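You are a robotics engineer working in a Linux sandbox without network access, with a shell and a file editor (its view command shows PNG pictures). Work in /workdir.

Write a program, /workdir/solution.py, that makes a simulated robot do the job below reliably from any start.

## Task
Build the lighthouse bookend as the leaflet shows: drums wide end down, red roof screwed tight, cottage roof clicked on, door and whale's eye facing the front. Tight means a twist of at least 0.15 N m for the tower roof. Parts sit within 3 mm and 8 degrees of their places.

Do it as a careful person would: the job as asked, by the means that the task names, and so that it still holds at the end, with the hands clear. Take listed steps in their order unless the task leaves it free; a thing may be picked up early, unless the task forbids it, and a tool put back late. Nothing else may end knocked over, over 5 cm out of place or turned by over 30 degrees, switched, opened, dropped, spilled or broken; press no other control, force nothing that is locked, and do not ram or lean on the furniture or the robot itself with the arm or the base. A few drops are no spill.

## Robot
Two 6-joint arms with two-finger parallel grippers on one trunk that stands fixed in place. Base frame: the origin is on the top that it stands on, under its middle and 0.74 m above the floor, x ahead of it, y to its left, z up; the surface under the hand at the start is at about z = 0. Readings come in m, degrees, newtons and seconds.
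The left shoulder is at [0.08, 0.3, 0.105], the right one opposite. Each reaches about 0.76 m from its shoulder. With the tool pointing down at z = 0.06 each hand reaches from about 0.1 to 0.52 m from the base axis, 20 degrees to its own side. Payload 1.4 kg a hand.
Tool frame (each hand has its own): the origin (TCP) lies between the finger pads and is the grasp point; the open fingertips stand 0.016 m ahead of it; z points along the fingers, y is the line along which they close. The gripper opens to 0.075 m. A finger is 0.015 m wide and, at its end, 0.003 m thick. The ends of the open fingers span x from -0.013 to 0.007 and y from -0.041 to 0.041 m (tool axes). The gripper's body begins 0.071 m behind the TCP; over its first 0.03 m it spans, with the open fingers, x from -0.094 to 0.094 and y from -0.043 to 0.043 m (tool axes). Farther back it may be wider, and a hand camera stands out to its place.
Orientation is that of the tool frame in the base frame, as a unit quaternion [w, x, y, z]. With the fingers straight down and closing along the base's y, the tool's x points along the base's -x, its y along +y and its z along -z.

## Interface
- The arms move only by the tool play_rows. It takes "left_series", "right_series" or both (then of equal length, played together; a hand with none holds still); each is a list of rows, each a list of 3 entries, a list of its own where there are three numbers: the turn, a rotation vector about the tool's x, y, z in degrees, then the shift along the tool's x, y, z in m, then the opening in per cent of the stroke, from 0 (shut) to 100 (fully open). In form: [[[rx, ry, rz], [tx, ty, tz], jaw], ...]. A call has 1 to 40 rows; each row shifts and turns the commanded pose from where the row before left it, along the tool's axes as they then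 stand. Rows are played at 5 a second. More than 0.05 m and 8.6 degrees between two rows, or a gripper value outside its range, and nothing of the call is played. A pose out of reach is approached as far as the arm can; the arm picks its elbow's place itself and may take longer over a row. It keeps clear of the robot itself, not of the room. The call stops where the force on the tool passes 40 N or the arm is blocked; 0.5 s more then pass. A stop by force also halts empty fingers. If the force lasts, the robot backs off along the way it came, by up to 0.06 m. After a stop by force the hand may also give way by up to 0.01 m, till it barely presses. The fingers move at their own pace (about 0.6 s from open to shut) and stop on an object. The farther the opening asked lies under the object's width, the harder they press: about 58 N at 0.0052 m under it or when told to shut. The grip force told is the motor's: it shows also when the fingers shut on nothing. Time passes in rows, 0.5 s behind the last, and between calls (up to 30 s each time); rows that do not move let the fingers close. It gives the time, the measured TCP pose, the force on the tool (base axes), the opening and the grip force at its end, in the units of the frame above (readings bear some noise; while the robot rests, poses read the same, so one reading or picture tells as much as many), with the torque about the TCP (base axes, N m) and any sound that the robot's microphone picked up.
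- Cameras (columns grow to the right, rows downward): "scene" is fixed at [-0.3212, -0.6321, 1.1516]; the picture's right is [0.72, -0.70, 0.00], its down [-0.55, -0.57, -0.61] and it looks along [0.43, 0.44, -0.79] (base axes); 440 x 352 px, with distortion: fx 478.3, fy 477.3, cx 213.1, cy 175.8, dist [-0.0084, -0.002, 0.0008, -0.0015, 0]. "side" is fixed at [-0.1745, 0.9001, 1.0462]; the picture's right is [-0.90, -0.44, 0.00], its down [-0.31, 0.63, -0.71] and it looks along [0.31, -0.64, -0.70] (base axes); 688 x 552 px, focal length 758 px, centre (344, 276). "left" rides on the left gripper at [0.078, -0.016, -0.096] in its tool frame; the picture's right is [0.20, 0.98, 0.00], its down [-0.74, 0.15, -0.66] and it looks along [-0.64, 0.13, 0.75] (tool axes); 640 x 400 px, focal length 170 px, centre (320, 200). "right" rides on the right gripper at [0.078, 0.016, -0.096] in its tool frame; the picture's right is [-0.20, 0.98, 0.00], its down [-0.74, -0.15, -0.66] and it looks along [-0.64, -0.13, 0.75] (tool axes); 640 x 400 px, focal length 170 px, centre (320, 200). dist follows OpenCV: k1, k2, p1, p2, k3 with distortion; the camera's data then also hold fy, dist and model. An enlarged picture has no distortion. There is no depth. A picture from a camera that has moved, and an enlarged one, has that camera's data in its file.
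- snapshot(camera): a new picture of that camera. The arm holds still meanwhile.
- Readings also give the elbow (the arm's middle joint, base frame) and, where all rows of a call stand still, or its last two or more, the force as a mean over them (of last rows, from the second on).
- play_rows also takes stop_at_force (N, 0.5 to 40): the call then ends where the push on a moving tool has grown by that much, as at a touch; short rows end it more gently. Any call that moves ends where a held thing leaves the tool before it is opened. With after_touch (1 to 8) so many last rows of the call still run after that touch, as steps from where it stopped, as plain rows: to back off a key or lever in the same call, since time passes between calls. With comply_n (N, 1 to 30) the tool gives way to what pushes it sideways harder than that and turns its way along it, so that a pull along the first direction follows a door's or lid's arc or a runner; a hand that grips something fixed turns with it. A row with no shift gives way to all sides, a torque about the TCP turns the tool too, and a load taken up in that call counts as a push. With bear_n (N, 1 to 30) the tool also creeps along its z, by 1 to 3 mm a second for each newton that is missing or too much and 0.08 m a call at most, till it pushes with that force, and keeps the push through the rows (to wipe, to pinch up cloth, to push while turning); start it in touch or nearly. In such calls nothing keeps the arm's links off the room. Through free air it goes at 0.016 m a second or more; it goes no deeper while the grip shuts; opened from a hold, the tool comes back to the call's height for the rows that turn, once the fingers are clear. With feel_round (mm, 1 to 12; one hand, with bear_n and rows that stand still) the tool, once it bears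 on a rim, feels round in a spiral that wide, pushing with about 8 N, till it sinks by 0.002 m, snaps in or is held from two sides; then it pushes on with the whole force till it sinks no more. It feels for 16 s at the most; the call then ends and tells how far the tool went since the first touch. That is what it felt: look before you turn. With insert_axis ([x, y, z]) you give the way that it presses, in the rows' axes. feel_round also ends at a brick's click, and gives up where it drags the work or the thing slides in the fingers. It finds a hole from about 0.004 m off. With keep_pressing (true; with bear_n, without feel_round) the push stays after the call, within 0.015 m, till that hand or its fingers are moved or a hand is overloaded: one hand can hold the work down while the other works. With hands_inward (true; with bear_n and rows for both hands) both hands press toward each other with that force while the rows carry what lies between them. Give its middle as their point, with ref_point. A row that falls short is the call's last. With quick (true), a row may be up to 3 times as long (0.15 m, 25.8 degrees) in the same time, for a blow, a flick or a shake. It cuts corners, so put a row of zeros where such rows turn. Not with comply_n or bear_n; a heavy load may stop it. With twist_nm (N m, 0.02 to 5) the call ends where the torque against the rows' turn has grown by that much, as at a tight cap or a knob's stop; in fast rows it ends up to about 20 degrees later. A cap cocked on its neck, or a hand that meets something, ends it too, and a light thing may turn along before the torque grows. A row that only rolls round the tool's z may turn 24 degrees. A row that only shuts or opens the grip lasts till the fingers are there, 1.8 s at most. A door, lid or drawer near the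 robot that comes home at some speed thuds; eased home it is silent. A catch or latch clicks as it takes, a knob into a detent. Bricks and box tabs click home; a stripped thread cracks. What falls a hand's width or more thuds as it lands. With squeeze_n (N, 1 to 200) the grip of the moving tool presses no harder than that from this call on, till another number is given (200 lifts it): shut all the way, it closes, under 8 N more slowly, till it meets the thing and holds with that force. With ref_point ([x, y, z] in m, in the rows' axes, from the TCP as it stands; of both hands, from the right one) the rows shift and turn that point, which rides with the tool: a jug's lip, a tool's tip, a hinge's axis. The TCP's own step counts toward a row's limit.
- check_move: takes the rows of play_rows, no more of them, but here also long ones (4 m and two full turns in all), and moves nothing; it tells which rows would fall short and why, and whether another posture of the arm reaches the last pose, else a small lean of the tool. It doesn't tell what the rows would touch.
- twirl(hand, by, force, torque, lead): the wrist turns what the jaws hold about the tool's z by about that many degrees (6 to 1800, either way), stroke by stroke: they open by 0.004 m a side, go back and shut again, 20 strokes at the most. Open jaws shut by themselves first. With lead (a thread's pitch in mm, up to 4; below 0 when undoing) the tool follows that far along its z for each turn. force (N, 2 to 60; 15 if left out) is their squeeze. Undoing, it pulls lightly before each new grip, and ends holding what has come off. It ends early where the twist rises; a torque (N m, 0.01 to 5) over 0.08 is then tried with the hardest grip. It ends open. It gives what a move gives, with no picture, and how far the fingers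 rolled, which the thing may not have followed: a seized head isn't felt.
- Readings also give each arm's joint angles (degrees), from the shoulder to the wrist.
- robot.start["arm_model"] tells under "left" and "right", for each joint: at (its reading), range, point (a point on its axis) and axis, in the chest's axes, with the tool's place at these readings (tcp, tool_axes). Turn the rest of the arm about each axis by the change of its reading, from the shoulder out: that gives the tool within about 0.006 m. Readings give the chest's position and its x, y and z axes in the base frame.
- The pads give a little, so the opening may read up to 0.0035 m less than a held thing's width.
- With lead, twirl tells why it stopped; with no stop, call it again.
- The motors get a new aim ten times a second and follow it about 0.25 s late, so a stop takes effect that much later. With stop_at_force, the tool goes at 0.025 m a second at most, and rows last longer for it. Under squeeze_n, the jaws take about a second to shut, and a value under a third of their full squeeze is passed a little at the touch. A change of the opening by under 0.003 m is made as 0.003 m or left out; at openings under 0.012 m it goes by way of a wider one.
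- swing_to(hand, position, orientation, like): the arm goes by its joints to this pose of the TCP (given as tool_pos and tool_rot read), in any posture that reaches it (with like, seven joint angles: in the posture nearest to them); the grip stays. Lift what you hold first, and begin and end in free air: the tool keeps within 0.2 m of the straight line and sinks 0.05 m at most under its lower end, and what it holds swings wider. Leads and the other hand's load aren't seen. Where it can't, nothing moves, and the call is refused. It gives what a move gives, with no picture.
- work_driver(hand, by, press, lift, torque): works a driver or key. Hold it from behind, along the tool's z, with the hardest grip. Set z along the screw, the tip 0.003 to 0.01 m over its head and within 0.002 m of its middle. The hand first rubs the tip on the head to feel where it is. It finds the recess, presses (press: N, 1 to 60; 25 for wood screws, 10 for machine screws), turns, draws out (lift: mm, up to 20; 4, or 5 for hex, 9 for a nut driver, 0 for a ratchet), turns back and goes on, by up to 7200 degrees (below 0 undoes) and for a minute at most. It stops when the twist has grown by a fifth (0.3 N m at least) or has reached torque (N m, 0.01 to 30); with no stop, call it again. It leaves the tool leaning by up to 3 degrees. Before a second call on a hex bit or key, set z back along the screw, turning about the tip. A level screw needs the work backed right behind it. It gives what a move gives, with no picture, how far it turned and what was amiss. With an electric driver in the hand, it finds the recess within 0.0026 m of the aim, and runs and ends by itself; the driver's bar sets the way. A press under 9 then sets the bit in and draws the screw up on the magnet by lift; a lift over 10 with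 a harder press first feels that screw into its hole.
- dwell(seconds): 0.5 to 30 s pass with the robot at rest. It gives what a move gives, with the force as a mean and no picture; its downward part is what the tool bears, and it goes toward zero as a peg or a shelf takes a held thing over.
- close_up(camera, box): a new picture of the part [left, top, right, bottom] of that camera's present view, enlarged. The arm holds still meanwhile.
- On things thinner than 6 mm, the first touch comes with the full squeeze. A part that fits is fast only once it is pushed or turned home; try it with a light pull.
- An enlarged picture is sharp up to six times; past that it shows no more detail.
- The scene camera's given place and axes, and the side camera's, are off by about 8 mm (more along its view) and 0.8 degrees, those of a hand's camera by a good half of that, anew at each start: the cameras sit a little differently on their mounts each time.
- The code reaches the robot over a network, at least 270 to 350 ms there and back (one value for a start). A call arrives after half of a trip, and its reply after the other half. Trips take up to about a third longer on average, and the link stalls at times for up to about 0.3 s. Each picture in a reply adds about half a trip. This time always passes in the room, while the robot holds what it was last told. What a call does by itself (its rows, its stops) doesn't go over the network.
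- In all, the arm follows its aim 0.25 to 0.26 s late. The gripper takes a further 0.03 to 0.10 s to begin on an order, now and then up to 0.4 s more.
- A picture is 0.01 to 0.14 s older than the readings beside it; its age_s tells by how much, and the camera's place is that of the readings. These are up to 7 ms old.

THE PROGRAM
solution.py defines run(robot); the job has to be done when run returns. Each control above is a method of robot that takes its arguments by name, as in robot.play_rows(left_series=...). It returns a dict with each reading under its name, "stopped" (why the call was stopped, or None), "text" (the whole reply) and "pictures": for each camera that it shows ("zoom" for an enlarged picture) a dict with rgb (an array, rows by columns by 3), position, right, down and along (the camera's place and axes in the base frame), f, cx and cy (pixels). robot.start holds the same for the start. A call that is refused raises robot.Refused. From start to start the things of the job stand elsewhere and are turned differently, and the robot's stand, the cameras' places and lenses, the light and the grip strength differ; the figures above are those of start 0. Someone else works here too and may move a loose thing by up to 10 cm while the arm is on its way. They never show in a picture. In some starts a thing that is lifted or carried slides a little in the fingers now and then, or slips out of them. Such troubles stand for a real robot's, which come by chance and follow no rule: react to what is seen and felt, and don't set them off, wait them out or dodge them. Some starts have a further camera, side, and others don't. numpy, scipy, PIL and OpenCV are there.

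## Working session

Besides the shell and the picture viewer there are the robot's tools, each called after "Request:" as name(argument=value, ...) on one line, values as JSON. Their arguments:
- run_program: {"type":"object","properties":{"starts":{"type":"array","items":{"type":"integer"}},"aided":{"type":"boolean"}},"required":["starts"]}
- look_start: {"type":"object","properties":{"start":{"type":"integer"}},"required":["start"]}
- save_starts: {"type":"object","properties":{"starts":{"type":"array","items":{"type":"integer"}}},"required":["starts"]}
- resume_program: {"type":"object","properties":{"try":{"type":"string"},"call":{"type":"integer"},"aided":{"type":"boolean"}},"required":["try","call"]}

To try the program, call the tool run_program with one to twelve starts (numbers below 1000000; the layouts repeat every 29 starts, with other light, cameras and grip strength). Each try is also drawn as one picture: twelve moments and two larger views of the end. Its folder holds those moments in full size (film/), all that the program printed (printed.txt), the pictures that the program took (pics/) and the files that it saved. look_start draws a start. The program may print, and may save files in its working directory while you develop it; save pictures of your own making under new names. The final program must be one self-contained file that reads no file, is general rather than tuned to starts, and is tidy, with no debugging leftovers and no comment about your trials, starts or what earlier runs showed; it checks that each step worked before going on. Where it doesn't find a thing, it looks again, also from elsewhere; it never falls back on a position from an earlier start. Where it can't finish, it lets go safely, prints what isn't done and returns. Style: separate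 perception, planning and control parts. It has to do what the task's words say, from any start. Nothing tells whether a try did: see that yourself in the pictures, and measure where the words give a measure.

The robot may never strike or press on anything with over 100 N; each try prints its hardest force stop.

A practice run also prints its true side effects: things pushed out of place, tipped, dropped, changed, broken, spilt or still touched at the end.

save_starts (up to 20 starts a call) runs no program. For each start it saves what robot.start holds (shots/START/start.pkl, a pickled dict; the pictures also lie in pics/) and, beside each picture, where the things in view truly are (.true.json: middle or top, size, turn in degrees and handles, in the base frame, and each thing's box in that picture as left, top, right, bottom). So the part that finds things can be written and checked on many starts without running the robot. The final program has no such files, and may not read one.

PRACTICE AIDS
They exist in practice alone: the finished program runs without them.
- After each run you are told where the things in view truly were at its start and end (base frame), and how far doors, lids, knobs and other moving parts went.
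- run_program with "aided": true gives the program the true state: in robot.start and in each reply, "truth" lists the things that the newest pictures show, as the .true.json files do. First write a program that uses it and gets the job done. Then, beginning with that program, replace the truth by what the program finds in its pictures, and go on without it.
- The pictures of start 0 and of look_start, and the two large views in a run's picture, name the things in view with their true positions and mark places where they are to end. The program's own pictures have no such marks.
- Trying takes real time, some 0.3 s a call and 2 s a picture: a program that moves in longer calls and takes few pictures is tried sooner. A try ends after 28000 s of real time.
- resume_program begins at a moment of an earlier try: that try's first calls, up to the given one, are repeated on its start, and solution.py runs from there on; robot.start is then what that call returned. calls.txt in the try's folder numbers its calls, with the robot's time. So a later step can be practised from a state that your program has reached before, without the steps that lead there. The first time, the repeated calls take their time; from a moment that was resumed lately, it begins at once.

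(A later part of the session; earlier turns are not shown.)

```bash
cd /workdir && cat src/plan.py src/arm.py
```

```text
from scene import *
from collections import namedtuple
from heapq import heappop, heappush
from itertools import product
from operator import itemgetter
from scipy.spatial import cKDTree

STEPS = 24
STEP = 2 * np.pi / STEPS
LEANS = np.radians(np.arange(-35, 41, 5))
PAD = np.array([0, 0, 0.010])
TRAVEL = np.radians([0, -25, 10, 84, 0, 0])
PARKED = {'left': TRAVEL + [1.05, 0, 0, 0, 0, 0], 'right': TRAVEL - [1.05, 0, 0, 0, 0, 0]}
RESTING = {hand: chain(other, PARKED[other])[0][:2] for hand, other in (HANDS, HANDS[::-1])}
OPEN, LIFT, HOVER = 0.075, 0.05, 0.025

Grasp = namedtuple('Grasp', 'hand lean step')
Leg = namedtuple('Leg', 'cost grasp goal')


def raised(T, height):
    return pose(T[:3, :3], T[:3, 3] + height * UP)


def grip_pose(part, lean, step):
    """The tool's pose in the part's frame, with the pads on the part's axis."""
    R = tool_rot(step * STEP, lean)
    drop = -((finger_shape(0).points - PAD) @ R[2]).min()
    return pose(R, (part.tips + drop) * UP - R @ PAD)


def opening(part, step):
    return min(OPEN, part.width(step * STEP) + 0.019)


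def threading_height(part):
    """How far above its seat a part is clear of what it is to go on or in."""
    if part in (*RINGS, TOWER_ROOF):
        return ROD_TOP - part.seat[2, 3]
    return {WHALE: 0.012, COTTAGE: 0.011, COTTAGE_ROOF: 0.0065}[part]


def release_height(part, T):
    """How far above its seat a part is let go, which the tool at T would seat: the rod must stay short of the palm."""
    return max(0.0, ROD_TOP - T[2, 3] - 0.054 / max(-T[2, 2], 0.5)) if part in RINGS else 0.0


class Body:
    """Convex solids, for distances to points."""

    def __init__(self, solids):
        self.planes = np.vstack([solid.planes for solid in solids]).astype(np.float32)
        self.firsts = np.cumsum([0] + [len(solid.planes) for solid in solids[:-1]])
        self.points = np.vstack([solid.points for solid in solids])
        self.low, self.high = self.points.min(0) - 0.04, self.points.max(0) + 0.04

    def distance(self, T, points):
        """The least distance of the points from the body at pose T, up to 0.04 m."""
        local = (points - T[:3, 3]) @ T[:3, :3]
        local = local[((local > self.low) & (local < self.high)).all(1)].astype(np.float32)
        if not len(local):
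            return 0.04
        heights = self.planes[:, :3] @ local.T + self.planes[:, 3:]
        return min(0.04, min(part.max(0).min() for part in np.split(heights, self.firsts[1:])))


@lru_cache(maxsize=None)
def hand_body(hand, gap_mm):
    y = -0.018 if hand == 'left' else 0.018
    stalk = [(x + dx, b + dy, z + dz) for x, b, z in ((-0.017, 0, -0.124), (0.085, y, -0.105))
             for dx, dy, dz in ((0, 0.005, 0.005), (0, -0.005, 0.005), (0, 0.005, -0.005), (0, -0.005, -0.005))]
    return Body([*finger_shape(gap_mm).solids, box((-0.096, 0.007), (-0.043, 0.043), (-0.095, -0.064), 'black'),
                 lathe([(0.032, -0.23), (0.032, -0.09)], 'black', (-0.044, 0), 8), Solid(stalk, 'black'),
                 box((0.072, 0.098), (y - 0.014, y + 0.014), (-0.119, -0.091), 'black')])


@lru_cache(maxsize=None)
def part_body(part):
    return Body([Solid(part.shape.points, 'plain', edges=False) if part.turns
                 else lathe([(part.radius, 0), (part.radius, part.height)], 'plain', sides=12)])


@lru_cache(maxsize=None)
def skin(part):
    """Points all over a part's surface, about 5 mm apart."""
    points = []
    for solid in part.shape.solids:
        low, high = solid.points.min(0), solid.points.max(0)
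        if (high - low).min() > 0.001:
            grid = np.meshgrid(*[np.linspace(a, b, int((b - a) / 0.006) + 2) for a, b in zip(low, high)])
            grid = np.stack(grid, -1).reshape(-1, 3)
            heights = grid @ solid.planes[:, :3].T + solid.planes[:, 3]
            height, face = heights.max(1), heights.argmax(1)
            points.append((grid - height[:, None] * solid.planes[face, :3])[np.abs(height) < 0.003])
    return np.vstack(points)


def segment_distance(points, a, b):
    run = np.subtract(b, a)
    offset = points - a
    return np.linalg.norm(offset - np.clip(offset @ run / (run @ run), 0, 1)[:, None] * run, axis=1).min()


class Space:
    """What a hand has to keep clear of: the known things but the given ones, the ground and the robot itself."""

    def __init__(self, scene, but=()):
        self.calibration = scene.calibration
        heights = scene.ground.heights()
        cells = at_height(GROUND, heights)
        self.rims = cells[(heights > 0) & (heights < 0.015)]
        self.things = np.vstack([cells[::2, ::2][heights[::2, ::2] >= 0.015],
                                 *[apply(T, skin(part)) for part, T in scene.poses.items() if part not in but]])

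    def around(self, place, radius=0.26):
        near = copy(self)
        near.things, near.rims = (points[np.linalg.norm(points[:, :2] - place[:2], axis=1) < radius]
                                  for points in (self.things, self.rims))
        return near

    def strain(self, hand, q):
        """A cost for joints near their limits and for a hand near the robot itself; inf where the arm can't go."""
        q = None if q is None else q - self.calibration.offsets(hand)
        slack = margin(q)
        if slack < 0.04 or q[2] < -1.15:
            return np.inf
        (shoulder, elbow, _, _), T = chain(hand, q)
        points = apply(T, hand_body(hand, 66).points)
        own = min(*[segment_distance(points, root * [1, 1, 0], root + 0.02 * UP) - 0.068 for root in ROOT.values()],
                  segment_distance(points, shoulder, elbow) - 0.055, segment_distance(points, [0, 0, 0], UP) - 0.078,
                  segment_distance(points, *RESTING[hand]) - 0.07)
        if own < 0:
            return np.inf
        return max(0, 1 - slack / 0.2) ** 2 + 2.5 * max(0, 1 - own / 0.035) ** 2 + max(0, -0.75 - q[2]) * 2

    def clearance(self, hand, T, gap, held=None):
        clear = hand_body(hand, round(gap / MM)).distance(T, self.things)
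        return min(clear, part_body(held[0]).distance(T @ held[1], self.things)) if held else clear

    def cost(self, hand, T, gap, rise):
        """A cost for working with the hand at this pose and up to `rise` above it."""
        cost = 0.0
        for height in (rise, 0.0):
            cost = max(cost, self.strain(hand, ik(hand, raised(T, height))))
            if cost == np.inf:
                return cost
        body = hand_body(hand, round(gap / MM))
        clear = min(self.clearance(hand, raised(T, height), gap) for height in (0.0, rise / 2, rise))
        behind = apply(T, body.points[body.points[:, 2] < -0.03])[:, 2].min() - 0.008
        if min(clear, behind) < 0.002:
            return np.inf
        rims = max(0.0, body.distance(T, self.rims))
        return cost + 3 * max(0, 1 - min(clear, behind) / 0.018) ** 2 + 3.5 * max(0, 1 - rims / 0.01) ** 2


def posture_cost(hand, T):
    """Prefers a slight lean, with the hand in line with its arm."""
    turn = np.arctan2(*(T[:2, 3] - ROOT[hand][:2])[::-1]) - yaw_of(T) + np.pi
    return 0.6 * (-T[2, 0] - 0.2) ** 2 + 0.08 * (1 - np.cos(turn))


class Planner:
    """Chooses how each part is taken, carried and set down."""

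    def __init__(self, scene):
        self.scene = scene
        self.failed = []

    def space_at(self, part, P, on_base):
        """The things round a part at pose P. On the rod, the rod and the tower belong to the work."""
        if not on_base or part.turns:
            return Space(self.scene, but=[part]).around(P[:3, 3])
        space = Space(self.scene, but=[part, BASE, *RINGS]).around(P[:3, 3])
        space.things = np.vstack([space.things, apply(self.scene.poses[BASE], skin(BASE)[skin(BASE)[:, 0] < -0.09])])
        return space

    def cost(self, space, hand, part, T, gap, on_base):
        """The cost of taking or setting down a part with the tool at T."""
        low = release_height(part, T) if on_base else 0.0
        top = threading_height(part) + HOVER if on_base else LIFT
        return (space.cost(hand, raised(T, low), gap - 0.008 * on_base, top - low) + posture_cost(hand, T)
                + sum(repetition(F, T) for who, F in self.failed if who == hand))

    def costs(self, part, P, on_base, any_way=False):
        """For a part at pose P, the cost of each hand, lean and heading."""
        table, space = np.full((len(HANDS), len(LEANS), STEPS), np.inf), self.space_at(part, P, on_base)
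        for h, l, step in np.ndindex(table.shape):
            if HANDS[h] in self.scene.calibrated and (any_way or part.width(step * STEP)):
                gap = opening(part, 0 if any_way else step)
                table[h, l, step] = self.cost(space, HANDS[h], part, P @ grip_pose(part, LEANS[l], step), gap, on_base)
        return table

    def best_turn(self, hand, P, gap, on_base, any_way=False):
        """The cheapest way round to set the held part down at P: its cost and the part's pose."""
        part, grasp = self.scene.held[hand]
        space = self.space_at(part, P, on_base)
        goals = [P @ pose(rot_z(step * STEP)) for step in (range(STEPS) if any_way else part.symmetry(STEPS))]
        return min(((self.cost(space, hand, part, goal @ inv(grasp), gap, on_base), goal) for goal in goals), key=itemgetter(0))

    def spots(self, part):
        """Free places, well apart and within reach, where a part may be set down on its way."""
        room, level = self.scene.ground.room()
        taken = np.vstack([apply(T, skin(other))[::7, :2] for other, T in self.scene.poses.items() if other is not part])
        room = np.minimum(room, cKDTree(taken).query(GROUND)[0])
        reach = np.array([np.linalg.norm(GROUND - ROOT[hand][:2], axis=2) for hand in HANDS])
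        found = []
        for badness in (np.abs(reach - 0.33).max(0), np.abs(reach[0] - 0.33), np.abs(reach[1] - 0.33)):
            score = np.where((room > part.radius + 0.012) & (GROUND[..., 0] > 0.13), np.minimum(room, 0.07) - 0.25 * badness, -1)
            for _ in range(3):
                for spot in found:
                    score[np.linalg.norm(GROUND - spot[:2], axis=2) < 0.07] = -1
                cell = np.unravel_index(score.argmax(), score.shape)
                if score[cell] > -1:
                    found.append(np.array([*GROUND[cell], level[cell]]))
        return found

    def seat(self, part):
        return self.scene.poses[BASE] @ part.seat

    def next_leg(self, part):
        """The best way to take the part now, and where to: its seat, or a spot from which the seat can be reached."""
        P, seat = self.scene.poses[part], self.seat(part)
        take, put = self.costs(part, P, False), self.costs(part, seat, True)
        best = best_leg(take, put, seat, part.symmetry(STEPS))
        if best.cost > 2.0:
            ways = np.array([0.0 if part.width(step * STEP) else np.inf for step in range(STEPS)])
            for spot in self.spots(part):
                stop = self.costs(part, pose(None, spot), False, any_way=True)
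                for turn in range(STEPS if part.turns else 1):
                    there = np.roll(stop, -turn, 2) + ways
                    first = best_leg(take, there, upright(*spot, turn * STEP), part.symmetry(STEPS))
                    cost = first.cost + best_leg(there, put, seat, part.symmetry(STEPS)).cost + 1.2
                    if cost < best.cost:
                        best = first._replace(cost=cost)
        return best if best.cost < np.inf else None

    def resting_place(self, hand, gap):
        """Where to set down a held part that cannot be put on its seat with this grip, or None."""
        part, _ = self.scene.held[hand]
        options = [self.best_turn(hand, pose(None, spot), gap, False, any_way=True) for spot in self.spots(part)]
        cost, goal = min(options, key=itemgetter(0), default=(np.inf, None))
        return goal if cost < np.inf else None

    def overlook(self, hand, q):
        """A posture on the way to q in which the hand is still higher than all on the table."""
        for share in np.linspace(0, 1, 11):
            if apply(fk(hand, drawn(q, share)), hand_body(hand, 66).points)[:, 2].min() > ROD_TOP + 0.04:
                break
        return drawn(q, share)

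    def vantages(self, place):
        """Hands and postures that show a place from near by and from several sides, the easiest first."""
        space, found = Space(self.scene), []
        for hand, step in product(self.scene.calibrated, range(0, STEPS, 3)):
            poses = [pose(tool_rot(step * STEP, lean), place + rot_z(step * STEP) @ [0.02, 0, height])
                     for lean in (0.0, 0.25, 0.5) for height in (0.1, 0.19)]
            found.append(min(((space.cost(hand, T, OPEN, 0.01) + posture_cost(hand, T) + T[2, 3], hand, ik(hand, T))
                              for T in poses), key=itemgetter(0)))
        return [(hand, q) for cost, hand, q in sorted(found, key=itemgetter(0)) if cost < 1.0]

    def stroke(self, P):
        """The best hand and lean for screwing the roof at P, with the widest sweep of headings that it can make."""
        table = self.costs(TOWER_ROOF, P, True)
        options = []
        for h, l, first in np.ndindex(table.shape):
            for count in range(4, 11):
                worst = table[h, l, np.arange(first, first + count + 1) % STEPS].max()
                options.append((worst + 6 / count, Grasp(HANDS[h], LEANS[l], first + count), count * STEP))
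        return min(options, key=itemgetter(0))

    def routes(self, hand, start, goal, gap):
        """Ways from one posture to another, more or less drawn up towards the travel posture; the best first."""
        space, held = Space(self.scene), self.scene.held.get(hand)

        def room(q):
            (_, _, forearm, wrist), T = chain(hand, q)
            arm = min(0.04, segment_distance(space.things, forearm, wrist) - 0.04)
            return min(space.clearance(hand, T, gap, held), arm, T[2, 3] - 0.02) - 0.02 * (space.strain(hand, q) == np.inf)

        def lifted(q, height):
            higher = ik(hand, raised(fk(hand, q), height))
            return q if margin(higher) < 0.1 else higher

        def exits(q):
            return [[q], *[[q, lifted(q, 0.04), drawn(lifted(q, 0.04), share)] for share in (0.0, 0.5, 1.0)]]

        def crowding(route):
            cost, along, total = 0.0, 0.0, route_length(route)
            for a, b in zip(route, route[1:]):
                length = route_length([a, b])
                for share in np.linspace(0, 1, int(length / 0.02) + 2)[1:]:
                    here = along + share * length
                    needed = min(0.03, ends[0] + 0.15 * here, ends[1] + 0.15 * (total - here)) - 0.002
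                    cost += 300 * max(0.0, needed - room(a + share * (b - a)))
                along += length
            return cost

        ends, routes = (room(start), room(goal)), [out + back[::-1] for out in exits(start) for back in exits(goal)]
        queue = sorted((route_length(route), k, False) for k, route in enumerate(routes))
        while queue:
            cost, k, weighed = heappop(queue)
            if weighed:
                yield routes[k][1:]
            else:
                heappush(queue, (cost + crowding(routes[k]), k, True))


def survey_postures(hand, turns):
    """Travel postures for these azimuths and rolls of the left arm (degrees), mirrored for the right one."""
    return [TRAVEL + np.radians([azimuth, 0, 0, 0, 0, roll]) * (1 if hand == 'left' else -1) for azimuth, roll in turns]


def drawn(q, share):
    """A posture drawn up by this share towards the travel posture."""
    return q + share * (TRAVEL - q) * [0, 1, 1, 1, 1, 0]


def pose_gap(A, B):
    return float(np.linalg.norm(twist(inv(A) @ B) * [0.1, 0.1, 0.1, 1, 1, 1]))


def repetition(A, B):
    """A cost for trying the tool's pose B after A has failed: for being the same pose, and for the same finger places."""
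    tips = np.linalg.norm(apply(inv(A) @ B, PAD) - PAD) + 0.03 * np.linalg.norm(np.cross(A[:3, 1], B[:3, 1]))
    return 1.5 * np.exp(-(pose_gap(A, B) / 0.018) ** 2) + 1.5 * np.exp(-(tips / 0.012) ** 2)


def route_length(route):
    return float(np.linalg.norm(np.diff(route, axis=0) * [0.35, 0.35, 0.3, 0.2, 0.2, 0.1], axis=1).sum())


def best_leg(take, put, goal, shifts):
    """The cheapest pair of taking and putting with one hand and lean; `shifts` are the part's equivalent turns."""
    total = np.array([take + np.roll(put, -shift, 2) for shift in shifts])
    s, h, l, step = np.unravel_index(total.argmin(), total.shape)
    return Leg(total.min(), Grasp(HANDS[h], LEANS[l], int(step)), goal @ pose(rot_z(shifts[s] * STEP)))
from plan import *
from log import *  # DEV


def between(A, B, share):
    return pose(A[:3, :3] @ rot(share * rotvec(A[:3, :3].T @ B[:3, :3])), A[:3, 3] + share * (B[:3, 3] - A[:3, 3]))


class Setback(Exception):
    """A step did not work out and has to be planned anew."""


class Arm:
    """One arm. Its methods take true poses and joint angles; the calibration turns them into the robot's readings."""

    def __init__(self, robot, hand, scene):
        self.robot, self.hand, self.scene = robot, hand, scene
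        self.reply = robot.start
        self.command = self.reading
        self.trust = 8
        self.jaw = 100.0
        self.clicks = 0

    def read(self, name):
        return self.reply[f'{self.hand}_{name}']

    @property
    def reading(self):
        return pose(from_quat(self.read('tool_rot')), self.read('tool_pos'))

    @property
    def gap(self):
        return self.read('gripper_width')

    @property
    def offsets(self):
        return self.scene.calibration.offsets(self.hand)

    def joints_at(self, reading):
        q = ik(self.hand, reading)
        return (to_canon(self.hand, self.read('joint angles')) if q is None else q) + self.offsets

    @property
    def joints(self):
        return self.joints_at(self.reading)

    @property
    def tool(self):
        return fk(self.hand, self.joints)

    @property
    def aim(self):
        """The true pose that the arm is told to hold."""
        return fk(self.hand, self.joints_at(self.command))

    def view(self):
        return View(self.robot, self.hand, self.gap, self.scene)

    def rows(self, path):
        poses = [self.command] + [fk(self.hand, q - self.offsets) for q in path]
        steps = [twist(inv(A) @ B) for A, B in zip(poses, poses[1:])]
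        return [[np.degrees(step[:3]).tolist(), step[3:].tolist(), self.jaw] for step in steps], poses[-1]

    def send(self, rows, **options):
        self.reply = self.robot.play_rows(**{f'{self.hand}_series': rows}, **options)
        self.clicks += any(sound in str(self.reply.get('heard')) for sound in ('snap', 'click'))

    def play(self, path, **options):
        """Plays one row for each posture of the path. Tells whether all were played."""
        for first in range(0, len(path), 40):
            rows, self.command = self.rows(path[first:first + 40])
            self.send(rows, **options)
            cut = self.reply['stopped'] or any('out of reach' in key for key in self.reply)
            if cut and 'stop_at_force' not in options: log('   stop', self.reply['stopped'], [(k, self.reply[k]) for k in self.reply if 'out of reach' in k])  # DEV
            if cut or 'bear_n' in options:
                self.command, self.trust = self.reading, 0
            if cut:
                return False
        return True

    def recall(self):
        """The robot's own aim is lost after a stop; in free air the readings tell where it lies."""
        self.trust = min(self.trust + 1, 8)
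        self.command = between(self.command, self.reading, 1 / self.trust)

    def paced(self, route):
        """One posture for each row on the way through these postures, starting and ending gently."""
        route = np.array([self.joints_at(self.command), *route])
        fine = np.vstack([np.linspace(a, b, 30, endpoint=False) for a, b in zip(route, route[1:])] + [route[-1]])
        poses = [fk(self.hand, q) for q in fine]
        steps = np.array([twist(inv(A) @ B) for A, B in zip(poses, poses[1:])]).reshape(-1, 2, 3)
        run = np.append(0, np.cumsum((np.linalg.norm(steps, axis=2) / [0.13, 0.04]).max(1) + 1e-9))
        pace = np.concatenate([[0.3, 0.65], np.ones(int(max(run[-1] - 1.2, 0))), [0.65, 0.35, 0.15, 0.05]])
        at = np.cumsum(pace) / pace.sum() * run[-1]
        return list(np.array([np.interp(at, run, joint) for joint in fine.T]).T)

    def can_travel(self, route):
        """Asks the robot whether it would go through these postures."""
        path = self.paced(route)
        rows, _ = self.rows(path[::-(len(path) // 40 + 1)][::-1])
        try:
            text = self.robot.check_move(**{f'{self.hand}_series': rows})['text']
        except self.robot.Refused:
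            return False
        if 'fall short' in text: log('   check', text[:150])  # DEV
        return 'fall short' not in text

    def travel(self, route):
        if not self.play(self.paced(route)):
            raise Setback('the arm did not get through')
        self.recall()

    def trace(self, poses, **options):
        path = [ik(self.hand, T) for T in poses]
        if any(margin(q) < -0.1 for q in path):
            raise Setback('a pose is out of reach')
        return self.play(path, **options)

    def line(self, goal, step=0.012, rest=0, **options):
        """Goes straight to a pose, by `step` metres a row, and stands still for `rest` rows."""
        start = self.aim
        change = twist(inv(start) @ goal)
        count = int(max(np.linalg.norm(change[:3]) / min(0.12, 8 * step), np.linalg.norm(change[3:]) / step)) + 1
        return self.trace([between(start, goal, k / count) for k in range(1, count + 1)] + [goal] * rest, **options)

    def settle(self, goal, tolerance):
        """Goes to a pose nearby, and makes up for what the soft joints leave short. Gives what is still missing."""
        self.line(goal, 0.006, rest=1)
        for _ in range(3):
            short = goal[:3, 3] - self.tool[:3, 3]
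            if not tolerance < np.linalg.norm(short) < 0.008:
                break
            self.line(pose(self.aim[:3, :3], self.aim[:3, 3] + 0.6 * short), rest=1)
        return float(np.linalg.norm(goal[:3, 3] - self.tool[:3, 3]))

    def sink(self, touch):
        """Circles slowly down through the pose at which a part may touch; circling frees the joints and finds the hole."""
        heights = np.interp(np.arange(26), [0, 7, 20, 24], [0.007, 0.002, -0.004, -0.009])
        radii = np.interp(np.arange(26), [0, 8, 19, 25], [0.003, 0.0014, 0.002, 0.0])
        self.trace([pose(None, radius * rot_z(0.4 * np.pi * k)[:, 0]) @ raised(touch, height)
                    for k, (height, radius) in enumerate(zip(heights, radii))])

    def wiggle(self):
        """Shakes the hand a little to all sides, so that a part that bears on a rim finds its way in."""
        centre = self.aim
        sides = [pose(None, 0.002 * rot_z(angle)[:, 0]) @ centre for angle in np.radians([0, 180, 60, 240, 120, 300])]
        self.trace([T for T in sides + [centre] for _ in range(2)])

    def swivel(self, axis, angle, step, **options):
        """Turns the hand about the upright line through a point, by `step` radians a row."""
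        start, count = self.aim, int(abs(angle) / step) + 1
        turns = [pose(None, axis) @ pose(rot_z(angle * k / count)) @ pose(None, -axis) for k in range(1, count + 1)]
        return self.trace([turn @ start for turn in turns], **options)

    def rise(self, height):
        """Goes straight up by this much, or as far as the arm reaches."""
        while height > 0.005 and margin(ik(self.hand, raised(self.aim, height))) < 0.03:
            height -= 0.005
        if height > 0.005:
            self.line(raised(self.aim, height), 0.008)
            self.recall()

    def grip(self, gap, **options):
        self.jaw = float(np.clip(100 * gap / OPEN, 0, 100))
        self.send([[[0, 0, 0], [0, 0, 0], self.jaw]], **options)

    def press(self, force):
        """Bears straight down with this force, and then takes the push off."""
        down = (-self.tool[2, :3]).tolist()
        self.play([self.joints_at(self.command)] * int(4 + force / 3), bear_n=force, insert_axis=down)
        log('   pressed', force, np.array(self.read('ft_force')))  # DEV
        self.relax()

    def relax(self):
        """Takes the push off a hand that bears on something: a stop by force draws the arm's aim back to the hand."""
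        for _ in range(3):
            if not self.line(raised(self.aim, -0.006), 0.001, stop_at_force=0.5):
                break
        self.command, self.trust = self.reading, 0
        for _ in range(12):
            if self.read('ft_force')[2] < 8 or self.reading[2, 3] > self.command[2, 3] + 0.002:
                break
            held_at = self.command
            log('   still pushing', np.array(self.read('ft_force')))  # DEV
            self.line(raised(self.aim, 0.005), 0.003)
            self.command = held_at
        self.command = self.reading
```

```bash
cd /workdir && cat src/vis.py src/calib.py
```

```text
from shapes import *
from scipy.ndimage import gaussian_filter1d

# Each material's shade in light and in shadow, and its spread: log red/green and log blue/green against the table's,
# and log brightness.
SHADES = {
    'table': [(0.0, 0.0, 5.35), (0.03, -0.10, 4.3), (0.03, 0.045, 0.25)],
    'tray': [(-0.2, 0.105, 5.25), (-0.19, 0.06, 4.2), (0.035, 0.04, 0.25)],
    'wood': [(0.115, -0.03, 5.35), (0.2, -0.38, 4.15), (0.035, 0.08, 0.25)],
    'sea': [(-0.42, 0.45, 5.15), (-0.5, 0.38, 4.1), (0.09, 0.055, 0.3)],
    'red': [(0.7, 0.12, 4.8), (1.1, -0.2, 3.9), (0.22, 0.22, 0.4)],
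    'white': [(-0.05, 0.24, 5.6), (-0.03, 0.15, 4.75), (0.03, 0.045, 0.18)],
    'grey': [(-0.09, 0.31, 5.0), (-0.05, 0.17, 4.05), (0.035, 0.045, 0.2)],
    'black': [(-0.05, 0.33, 3.9), (0.03, -0.3, 3.4), (0.08, 0.11, 0.32)],
    'yellow': [(0.14, -0.7, 4.9), (0.17, -1.7, 4.2), (0.07, 0.2, 0.35)],
    'teal': [(-0.55, 0.27, 5.1), (-1.6, 0.26, 4.2), (0.15, 0.055, 0.45)],
    'navy': [(-0.4, 0.62, 4.3), (-1.2, 0.88, 4.2), (0.15, 0.11, 0.4)],
    'green': [(-0.7, -0.3, 4.4), (-1.2, -0.65, 4.1), (0.25, 0.2, 0.4)]}
SHADE_LOW, SHADE_STEP, SHADE_BINS = np.array([-1.8, -1.9, 3.0]), np.array([0.02, 0.02, 0.1]), np.array([165, 150, 28])


def shade(rgb):
    x = np.log(rgb + 15)
    return np.stack([x[..., 0] - x[..., 1], x[..., 2] - x[..., 1], x.mean(-1)], -1)


@lru_cache(maxsize=None)
def likeness_table():
    """How like each material each shade is, from 0 to 255."""
    grid = (np.indices(SHADE_BINS).reshape(3, -1).T * SHADE_STEP + SHADE_LOW).astype(np.float32)
    distance = np.zeros((len(MATERIALS), len(grid)), np.float32)
    for name, (light, shadow, spread) in SHADES.items():
        offset, run = (grid - light) / spread, np.subtract(shadow, light) / spread
        distance[MAT[name]] = np.square(offset - np.clip(offset @ run / (run @ run), 0, 1)[:, None] * run).sum(1)
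    nearest = np.minimum(distance[1:-1].min(0), 5)
    return (255 * np.exp(-np.maximum(distance - nearest, 0) / 6)).astype(np.uint8)


def table_tint(rgb):
    """The table's hue in this camera: the one that, with a tray's beside it, covers most of the picture."""
    hue = shade(cv2.blur(rgb, (3, 3)))[::2, ::2, :2].reshape(-1, 2)
    counts = np.histogram2d(*hue.T, bins=100, range=[(-0.505, 0.495), (-0.805, 0.195)])[0]
    counts = np.sqrt(cv2.GaussianBlur(counts, (0, 0), 1.2))
    score = (counts * (0.2 * counts.max() + np.roll(counts, (20, -10), (0, 1))))[42:73, 32:72]
    i, j = np.unravel_index(score.argmax(), score.shape)
    return np.array([-0.08 + 0.01 * i, -0.48 + 0.01 * j, 0.0])


class Picture:
    def __init__(self, rgb, f, centre, tint):
        self.rgb, self.f, self.c, self.tint = np.ascontiguousarray(rgb, np.float32), f, np.asarray(centre, float), tint
        self.size = np.array(rgb.shape[1::-1])

    def project(self, X):
        return X[..., :2] / np.maximum(X[..., 2:], 1e-4) * self.f + self.c

    def rays(self, uv):
        return unit(np.concatenate([(uv - self.c) / self.f, np.ones(uv.shape[:-1] + (1,))], -1))

    def inside(self, uv, border=0):
        return ((uv >= border) & (uv <= self.size - 1 - border)).all(-1)

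    def sample(self, uv):
        flat = np.clip(uv, -1e4, 1e4).astype(np.float32).reshape(-1, 1, 2)
        out = [cv2.remap(self.rgb, part[..., 0], part[..., 1], cv2.INTER_LINEAR, borderMode=cv2.BORDER_REPLICATE)
               for part in np.split(flat, np.arange(30000, len(flat), 30000)) if len(part)]
        return (np.concatenate(out) if out else np.zeros(0)).reshape(uv.shape[:-1] + (3,))

    def shades(self, rgb):
        bins = np.clip(np.rint((shade(rgb) - self.tint - SHADE_LOW) / SHADE_STEP), 0, SHADE_BINS - 1).astype(int)
        return np.ravel_multi_index(np.moveaxis(bins, -1, 0), SHADE_BINS)

    def likeness(self, uv, *materials):
        """How like any one of the materials the picture is at these places, from 0 to 1."""
        shades = self.shades((self.sample(uv - 0.5) + self.sample(uv + 0.5)) / 2)
        return np.max([likeness_table()[m, shades] for m in materials], 0) / 255

    def piece(self, corner, size, scale):
        """A part of the picture at a smaller scale."""
        smooth = cv2.GaussianBlur(self.rgb, (0, 0), 0.45 / scale)
        warp = np.array([[scale, 0, -corner[0] * scale], [0, scale, -corner[1] * scale]])
        rgb = cv2.warpAffine(smooth, warp, tuple(np.ceil(size * scale).astype(int).tolist()), borderMode=cv2.BORDER_REPLICATE)
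        return Picture(rgb, self.f * scale, (self.c - corner) * scale, self.tint)

    def cover(self, things, grow=1):
        """Where these shapes, posed in the camera, lie in the picture."""
        mask = np.zeros(self.rgb.shape[:2], np.uint8)
        for shape, T in things:
            for solid in shape.solids:
                seen = apply(T, solid.points)
                if seen[:, 2].max() > 0.01:
                    seen[:, 2] = np.maximum(seen[:, 2], 0.01)
                    cv2.fillConvexPoly(mask, cv2.convexHull(np.rint(self.project(seen)).astype(np.int32)), 1)
        return cv2.dilate(mask, np.ones((2 * grow + 1, 2 * grow + 1))) > 0

    def open_at(self, uv, cover):
        at = np.clip(np.rint(uv), 0, self.size - 1).astype(int)
        return self.inside(uv) & ~cover[at[..., 1], at[..., 0]]


def across(normal):
    return normal @ np.array([[0.0, 1], [-1, 0]])


def outline(shape, T, picture, others=(), count=400, spacing=3.0):
    """Points on the shape's visible edges: place, pixel, normal in the picture and the materials on both sides."""
    E, eye = shape.edges, inv(T)[:3, 3]
    view = unit(eye - E[:, :3])
    first, second = (view * E[:, 6:9]).sum(1), (view * E[:, 9:12]).sum(1)
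    shown = np.where(E[:, 12] > 0, np.maximum(first, second) > 0.02, (first > 0) != (second > 0))
    E, owner = E[shown], shape.owner[shown]
    cuts = np.ceil(np.linalg.norm(E[:, 3:6] - E[:, :3], axis=1) / 0.004).astype(int)
    edge = np.repeat(np.arange(len(E)), cuts)
    step = (E[edge, 3:6] - E[edge, :3]) / cuts[edge, None]
    start = E[edge, :3] + step * (np.arange(len(edge)) - np.repeat(np.cumsum(cuts) - cuts, cuts))[:, None]
    a, b = apply(T, start), apply(T, start + step)
    ua, ub = picture.project(a), picture.project(b)
    length = np.linalg.norm(ub - ua, axis=1) * (a[:, 2] > 0.01) * (b[:, 2] > 0.01) * picture.inside((ua + ub) / 2, 3)
    run = np.cumsum(length)
    total = run[-1] if len(run) else 0.0
    at = np.arange(0.5, total, max(spacing, total / count))
    k = np.searchsorted(run, at)
    X = start[k] + step[k] * (1 - (run[k] - at) / length[k])[:, None]
    seen = apply(T, X)
    uv, far = picture.project(seen), np.linalg.norm(seen, axis=1)
    normal = across(unit(ub[k] - ua[k]))
    keep = picture.inside(uv, 3) & (shape.cast(T, unit(seen), owner[edge[k]])[0] > far - 0.0004)
    sides, faces, depths = [], [], []
    for sign in (-1, 1):
        rays = picture.rays(uv + sign * 2.0 * normal)
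        depth, material, face = shape.cast(T, rays)
        if others:
            behind, stuff = cast_all(others, rays)
            material = np.where(behind < depth, stuff, material)
            keep &= cast_all(others, picture.rays(uv + sign * 4.0 * normal))[0] > far - 0.002
        sides.append(material)
        faces.append(face)
        depths.append(np.minimum(depth, 9.0))
    same = (sides[0] == sides[1]) & ((faces[0] * faces[1]).sum(1) > 0.9) & (np.abs(depths[0] - depths[1]) < 0.004)
    keep &= ~same & (np.minimum(*depths) < 9.0)
    return X[keep], uv[keep], normal[keep], np.stack(sides, 1)[keep]


def interior(shape, T, picture, others=(), count=18):
    """A grid of pixels on the shape's visible, painted faces, and the material at each."""
    corners = np.clip(picture.project(apply(T, shape.points)), 0, picture.size - 1)
    uv = np.stack(np.meshgrid(*np.linspace(corners.min(0), corners.max(0), count).T), -1).reshape(-1, 2)
    depth, material, _ = shape.cast(T, picture.rays(uv))
    keep = (depth < cast_all(others, picture.rays(uv))[0]) & (material != MAT['plain'])
    return uv[keep], material[keep]


def colour_agreement(shape, T, picture, others=()):
    uv, material = interior(shape, T, picture, others)
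    return float(np.mean(likeness_table()[material, picture.shades(picture.sample(uv))]) / 255) if len(uv) else 0.0


def edge_mark(slope, brightness):
    contrast = slope / (brightness + 25)
    return contrast ** 2 / (contrast ** 2 + 0.03 ** 2)


def edge_maps(picture):
    """How well an edge is marked at each pixel, for eight bearings of its normal."""
    gx, gy = (cv2.Sobel(picture.rgb, cv2.CV_32F, *d) / 16 for d in ((1, 0), (0, 1)))
    return np.array([edge_mark(np.linalg.norm(gx * np.cos(a) + gy * np.sin(a), axis=2), picture.rgb.max(2))
                     for a in np.arange(8) * np.pi / 8])


def bearing(normal):
    return np.rint(np.arctan2(normal[:, 1], normal[:, 0]) / np.pi * 8).astype(int) % 8


def find_edges(picture, uv, normal, sides, reach):
    """Offset of the likeliest edge along each normal, how well it is marked, and that with its colours weighed in."""
    step, reach = max(0.5, np.median(reach) / 24), reach[:, None]
    n = int(np.ceil(reach.max() / step)) + int(np.ceil(3.0 / step)) + 2
    t = np.arange(-n, n + 1) * step
    line = uv[:, None] + t[None, :, None] * normal[:, None]
    colour = sum(picture.sample(line + k * across(normal)[:, None]) for k in (-1.2, 0, 1.2)) / 3
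    slope = np.linalg.norm(gaussian_filter1d(colour, max(0.9 / step, 0.8), axis=1, order=1), axis=2) / step
    smooth = gaussian_filter1d(colour, 1.0 / step, axis=1)
    peak = (slope >= np.roll(slope, 1, 1)) & (slope > np.roll(slope, -1, 1)) & (np.abs(t) <= reach) & picture.inside(line, 1)
    mark = edge_mark(slope, smooth.max(2)) * peak
    weight, shades, gap = mark.copy(), picture.shades(smooth), max(1, int(round(2.5 / step)))
    for own, other, shift in ((sides[:, :1], sides[:, 1:], gap), (sides[:, 1:], sides[:, :1], -gap)):
        beside = np.roll(shades, shift, 1)
        weight *= np.where(own == MAT['any'], 1 - 0.6 / 255 * likeness_table()[other, beside] * (other != MAT['plain']),
                           0.15 + 0.85 / 255 * likeness_table()[own, beside])
    best = (weight * np.exp(-(t / reach) ** 2)).argmax(1).clip(1, 2 * n - 1)
    row = np.arange(len(uv))
    before, here, after = (slope[row, best + k] for k in (-1, 0, 1))
    shift = 0.5 * (before - after) / np.minimum(before - 2 * here + after, -1e-6)
    return t[best] + shift.clip(-0.5, 0.5) * step, mark[row, best], weight[row, best]


class Fit:
    """A shape's pose in the camera, what the edges tell of it, and how well edges and colours agree (0 to 1)."""

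    def __init__(self, T, information=np.zeros((6, 6)), found=0.0, colour=0.0, count=0):
        self.T, self.information, self.found, self.colour, self.count = T, information, found, colour, count
        self.sure = True
        self.quality = found * min(1.0, colour / 0.7) * min(1.0, count / 40)
        self.match = found * min(1.0, colour / 0.35) * min(1.0, count / 40)


def fit_shape(shape, T0, covariance, pictures, reach, others=(), start=None, finish=0.0):
    """Moves the shape from T0 (known with this covariance) onto the edges within `reach` metres of it."""
    prior, T, fine = np.linalg.inv(covariance), T0 if start is None else start, 0
    while fine < 2 and reach >= finish:
        marks = []
        for picture in pictures:
            X, uv, normal, sides = outline(shape, T, picture, others, count=300)
            if len(X) > 5:
                depth = apply(T, X)[:, 2]
                pixels = np.clip(reach * picture.f / np.maximum(depth, 0.4 * np.median(depth)), 2.5, 70)
                offset, mark, weight = find_edges(picture, uv, normal, sides, pixels)
                marks.append((picture, X, normal, uv + offset[:, None] * normal, mark, weight, pixels))
        if not marks:
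            return Fit(T)
        for shrink in (1.0, 0.6, 0.4, 0.25, 0.2, 0.2):
            information, pull, hits = np.zeros((6, 6)), np.zeros(6), []
            for picture, X, normal, goal, mark, weight, pixels in marks:
                seen = apply(T, X)
                miss = ((goal - picture.project(seen)) * normal).sum(1)
                gain = normal * picture.f / seen[:, 2:]
                gain = np.column_stack([gain, -(gain * seen[:, :2]).sum(1) / seen[:, 2]]) @ T[:3, :3]
                J = np.hstack([np.cross(X, gain), gain])
                grain = np.maximum(1.0, 0.0002 * picture.f / seen[:, 2])
                scale = np.maximum(0.6 * grain, pixels * shrink * 0.5)
                w = weight / (1 + (miss / scale) ** 2) ** 2 / (np.maximum(grain, scale) ** 2 * max(1.0, len(X) / 100))
                information += J.T @ (J * w[:, None])
                pull += J.T @ (w * miss)
                hits.append((np.abs(miss) < 1.2 * grain) & (mark > 0.25))
            T = nudge(T, np.linalg.solve(information + prior, pull - prior @ twist(inv(T0) @ T)))
        fine += max(np.median(m[-1]) for m in marks) <= 2.5
        reach *= 0.5
    hits = np.concatenate(hits)
    return Fit(T, information, float(hits.mean()), colour_agreement(shape, T, marks[0][0], others), len(hits))


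def slide(T, point, picture, shift, normal):
    """The pose moved square to `normal` so that its `point` shifts by so many pixels."""
    seen = apply(T, point)
    ray = picture.rays(picture.project(seen) + shift)
    return pose(T[:3, :3], T[:3, 3] + ray * np.clip((seen @ normal) / (ray @ normal), 0.02, 1.5) - seen)


def search(shape, poses, picture, reach, normal, others=()):
    """Slides each pose by up to `reach` metres to where edges and colours match best. Gives them best first."""
    middle = (shape.points.min(0) + shape.points.max(0)) / 2
    seen = np.vstack([apply(T, shape.points) for T in poses])
    corners = np.clip(picture.project(seen), -0.3 * picture.size, 1.3 * picture.size)
    pixels = reach * picture.f / max(np.median(seen[:, 2]), 0.05)
    scale = min(1.0, 70 / max(np.ptp(corners, axis=0).max(), pixels, 1.0))
    n = int(np.ceil(pixels * scale))
    corner = corners.min(0) - (n + 6) / scale
    small = picture.piece(corner, np.ptp(corners, axis=0) + 2 * (n + 6) / scale, scale)
    grid = np.stack(np.meshgrid(*map(np.arange, small.size)), -1)
    hidden = small.cover(others) | ~picture.inside(grid / scale + corner)
    shades = small.shades(small.rgb)
    paints = sorted({solid.material for solid in shape.solids} - {MAT['plain']})
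    colours = {m: np.where(hidden, 0.4, likeness_table()[m, shades] / 255) for m in paints}
    own = np.max(list(colours.values()), 0)
    edges = np.where(hidden, 0.3, edge_maps(small))

    def mean(maps, uv):
        at = np.clip(np.rint(uv), n, small.size - n - 1).astype(int)
        return sum(m[v - n:v + n + 1, u - n:u + n + 1] for m, (u, v) in zip(maps, at)) / max(len(at), 1)

    results, offsets = [], np.arange(-n, n + 1)
    for T in poses:
        _, uv, facing, sides = outline(shape, T, small, count=90, spacing=1.5)
        inner, material = interior(shape, T, small, count=12)
        if len(uv) < 8 or len(inner) < 4:
            continue
        outer = np.vstack([(uv + sign * 3 * facing)[sides[:, k] == MAT['any']] for k, sign in enumerate((-1, 1))])
        score = (mean([colours[m] for m in material], inner) + mean([edges[b] for b in bearing(facing)], uv)
                 - 0.4 * mean([own] * len(outer), outer) - 0.03 * (offsets[:, None] ** 2 + offsets ** 2) / n ** 2)
        v, u = np.unravel_index(score.argmax(), score.shape)
        results.append((score[v, u], slide(T, middle, small, np.array([u - n, v - n]), normal)))
    return [T for _, T in sorted(results, key=lambda result: -result[0])]


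def comb(shape, poses, shifts, picture, others=()):
    """Shifts each pose by that one of `shifts` (in the camera) which puts most of its outline on edges. Best first."""
    small = picture.piece(np.zeros(2), picture.size, 0.6)
    edges, results = edge_maps(small), []
    for T in poses:
        X, _, facing, _ = outline(shape, T, small, others, count=160, spacing=1.5)
        if len(X) > 8:
            at = np.clip(np.rint(small.project(apply(T, X) + shifts[:, None])), 0, small.size - 1).astype(int)
            score = edges[bearing(facing), at[..., 1], at[..., 0]].mean(1)
            results.append((score.max(), pose(None, shifts[score.argmax()]) @ T))
    return [T for _, T in sorted(results, key=lambda result: -result[0])]
from vis import *

HANDS = ('left', 'right')


def adjoint(T):
    """Carries a small motion (turn, shift) from the frame T into the frame that T is given in."""
    R, p = T[:3, :3], T[:3, 3]
    return np.block([[R, np.zeros((3, 3))], [np.cross(p, R.T).T, R]])


def upright(x, y, z, yaw):
    return pose(rot_z(yaw), [x, y, z])


def yaw_of(T):
    return float(np.arctan2(T[1, 0], T[0, 0]))


class Calibration:
    """A Kalman filter over each arm's joint offsets and camera mount, and the place of the base."""

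    OWN = {'left': slice(0, 12), 'right': slice(12, 24)}
    SLACK = np.diag(np.square([0.006] * 3 + [0.0025] * 3))

    def __init__(self):
        self.state = np.zeros(27)
        self.covariance = np.diag(np.square(np.tile([0.025, 0.02, 0.025, 0.04, 0.035, 0.04] + [0.006] * 3 + [0.005] * 3, 2)
                                            .tolist() + [1.0] * 3))

    def offsets(self, hand):
        return self.state[self.OWN[hand]][:6]

    def mount(self, hand, state=None):
        return nudge(camera_mount(hand), (self.state if state is None else state)[self.OWN[hand]][6:])

    def camera(self, hand, q, state=None):
        state = self.state if state is None else state
        return fk(hand, q + state[self.OWN[hand]][:6]) @ self.mount(hand, state)

    def base(self, state=None):
        x, y, yaw = (self.state if state is None else state)[24:]
        return upright(x, y, 0.0, yaw)

    def put_base(self, T, spread=0.1):
        self.state[24:] = T[0, 3], T[1, 3], yaw_of(T)
        self.covariance[24:], self.covariance[:, 24:] = 0.0, 0.0
        self.loosen_base(spread)

    def loosen_base(self, spread):
        self.covariance[24:, 24:] += np.diag(np.square([spread, spread, 8 * spread]))

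    def slope(self, predict, state):
        here = inv(predict(state))
        return np.array([twist(here @ predict(state + 1e-5 * e)) / 1e-5 for e in np.eye(27)]).T

    def doubt(self, hand, q):
        """Covariance of the camera's pose, in its own axes."""
        H = self.slope(lambda state: self.camera(hand, q, state), self.state)
        return H @ self.covariance @ H.T + self.SLACK

    def absorb(self, predict, fit, slack):
        """Takes in one fitted pose, unless it is at odds with the rest. Tells whether it did."""
        carry = adjoint(inv(fit.T))
        noise = np.linalg.inv(fit.information / 4 + np.eye(6)) + carry @ slack @ carry.T
        state = self.state
        for _ in range(3):
            H = self.slope(predict, state)
            surprise = twist(inv(predict(state)) @ fit.T) + H @ (state - self.state)
            weight = np.linalg.inv(H @ self.covariance @ H.T + noise)
            gain = self.covariance @ H.T @ weight
            state = self.state + gain @ surprise
        if surprise @ weight @ surprise > 40:
            return False
        self.state, self.covariance = state, self.covariance - gain @ H @ self.covariance
        self.covariance = (self.covariance + self.covariance.T) / 2
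        return True

    def see_base(self, hand, q, fit):
        return self.absorb(lambda state: inv(self.camera(hand, q, state)) @ self.base(state), fit, self.SLACK)

    def see_fingers(self, hand, fit):
        return self.absorb(lambda state: inv(self.mount(hand, state)), fit, np.diag(np.square([0.002] * 3 + [0.0007] * 3)))
```

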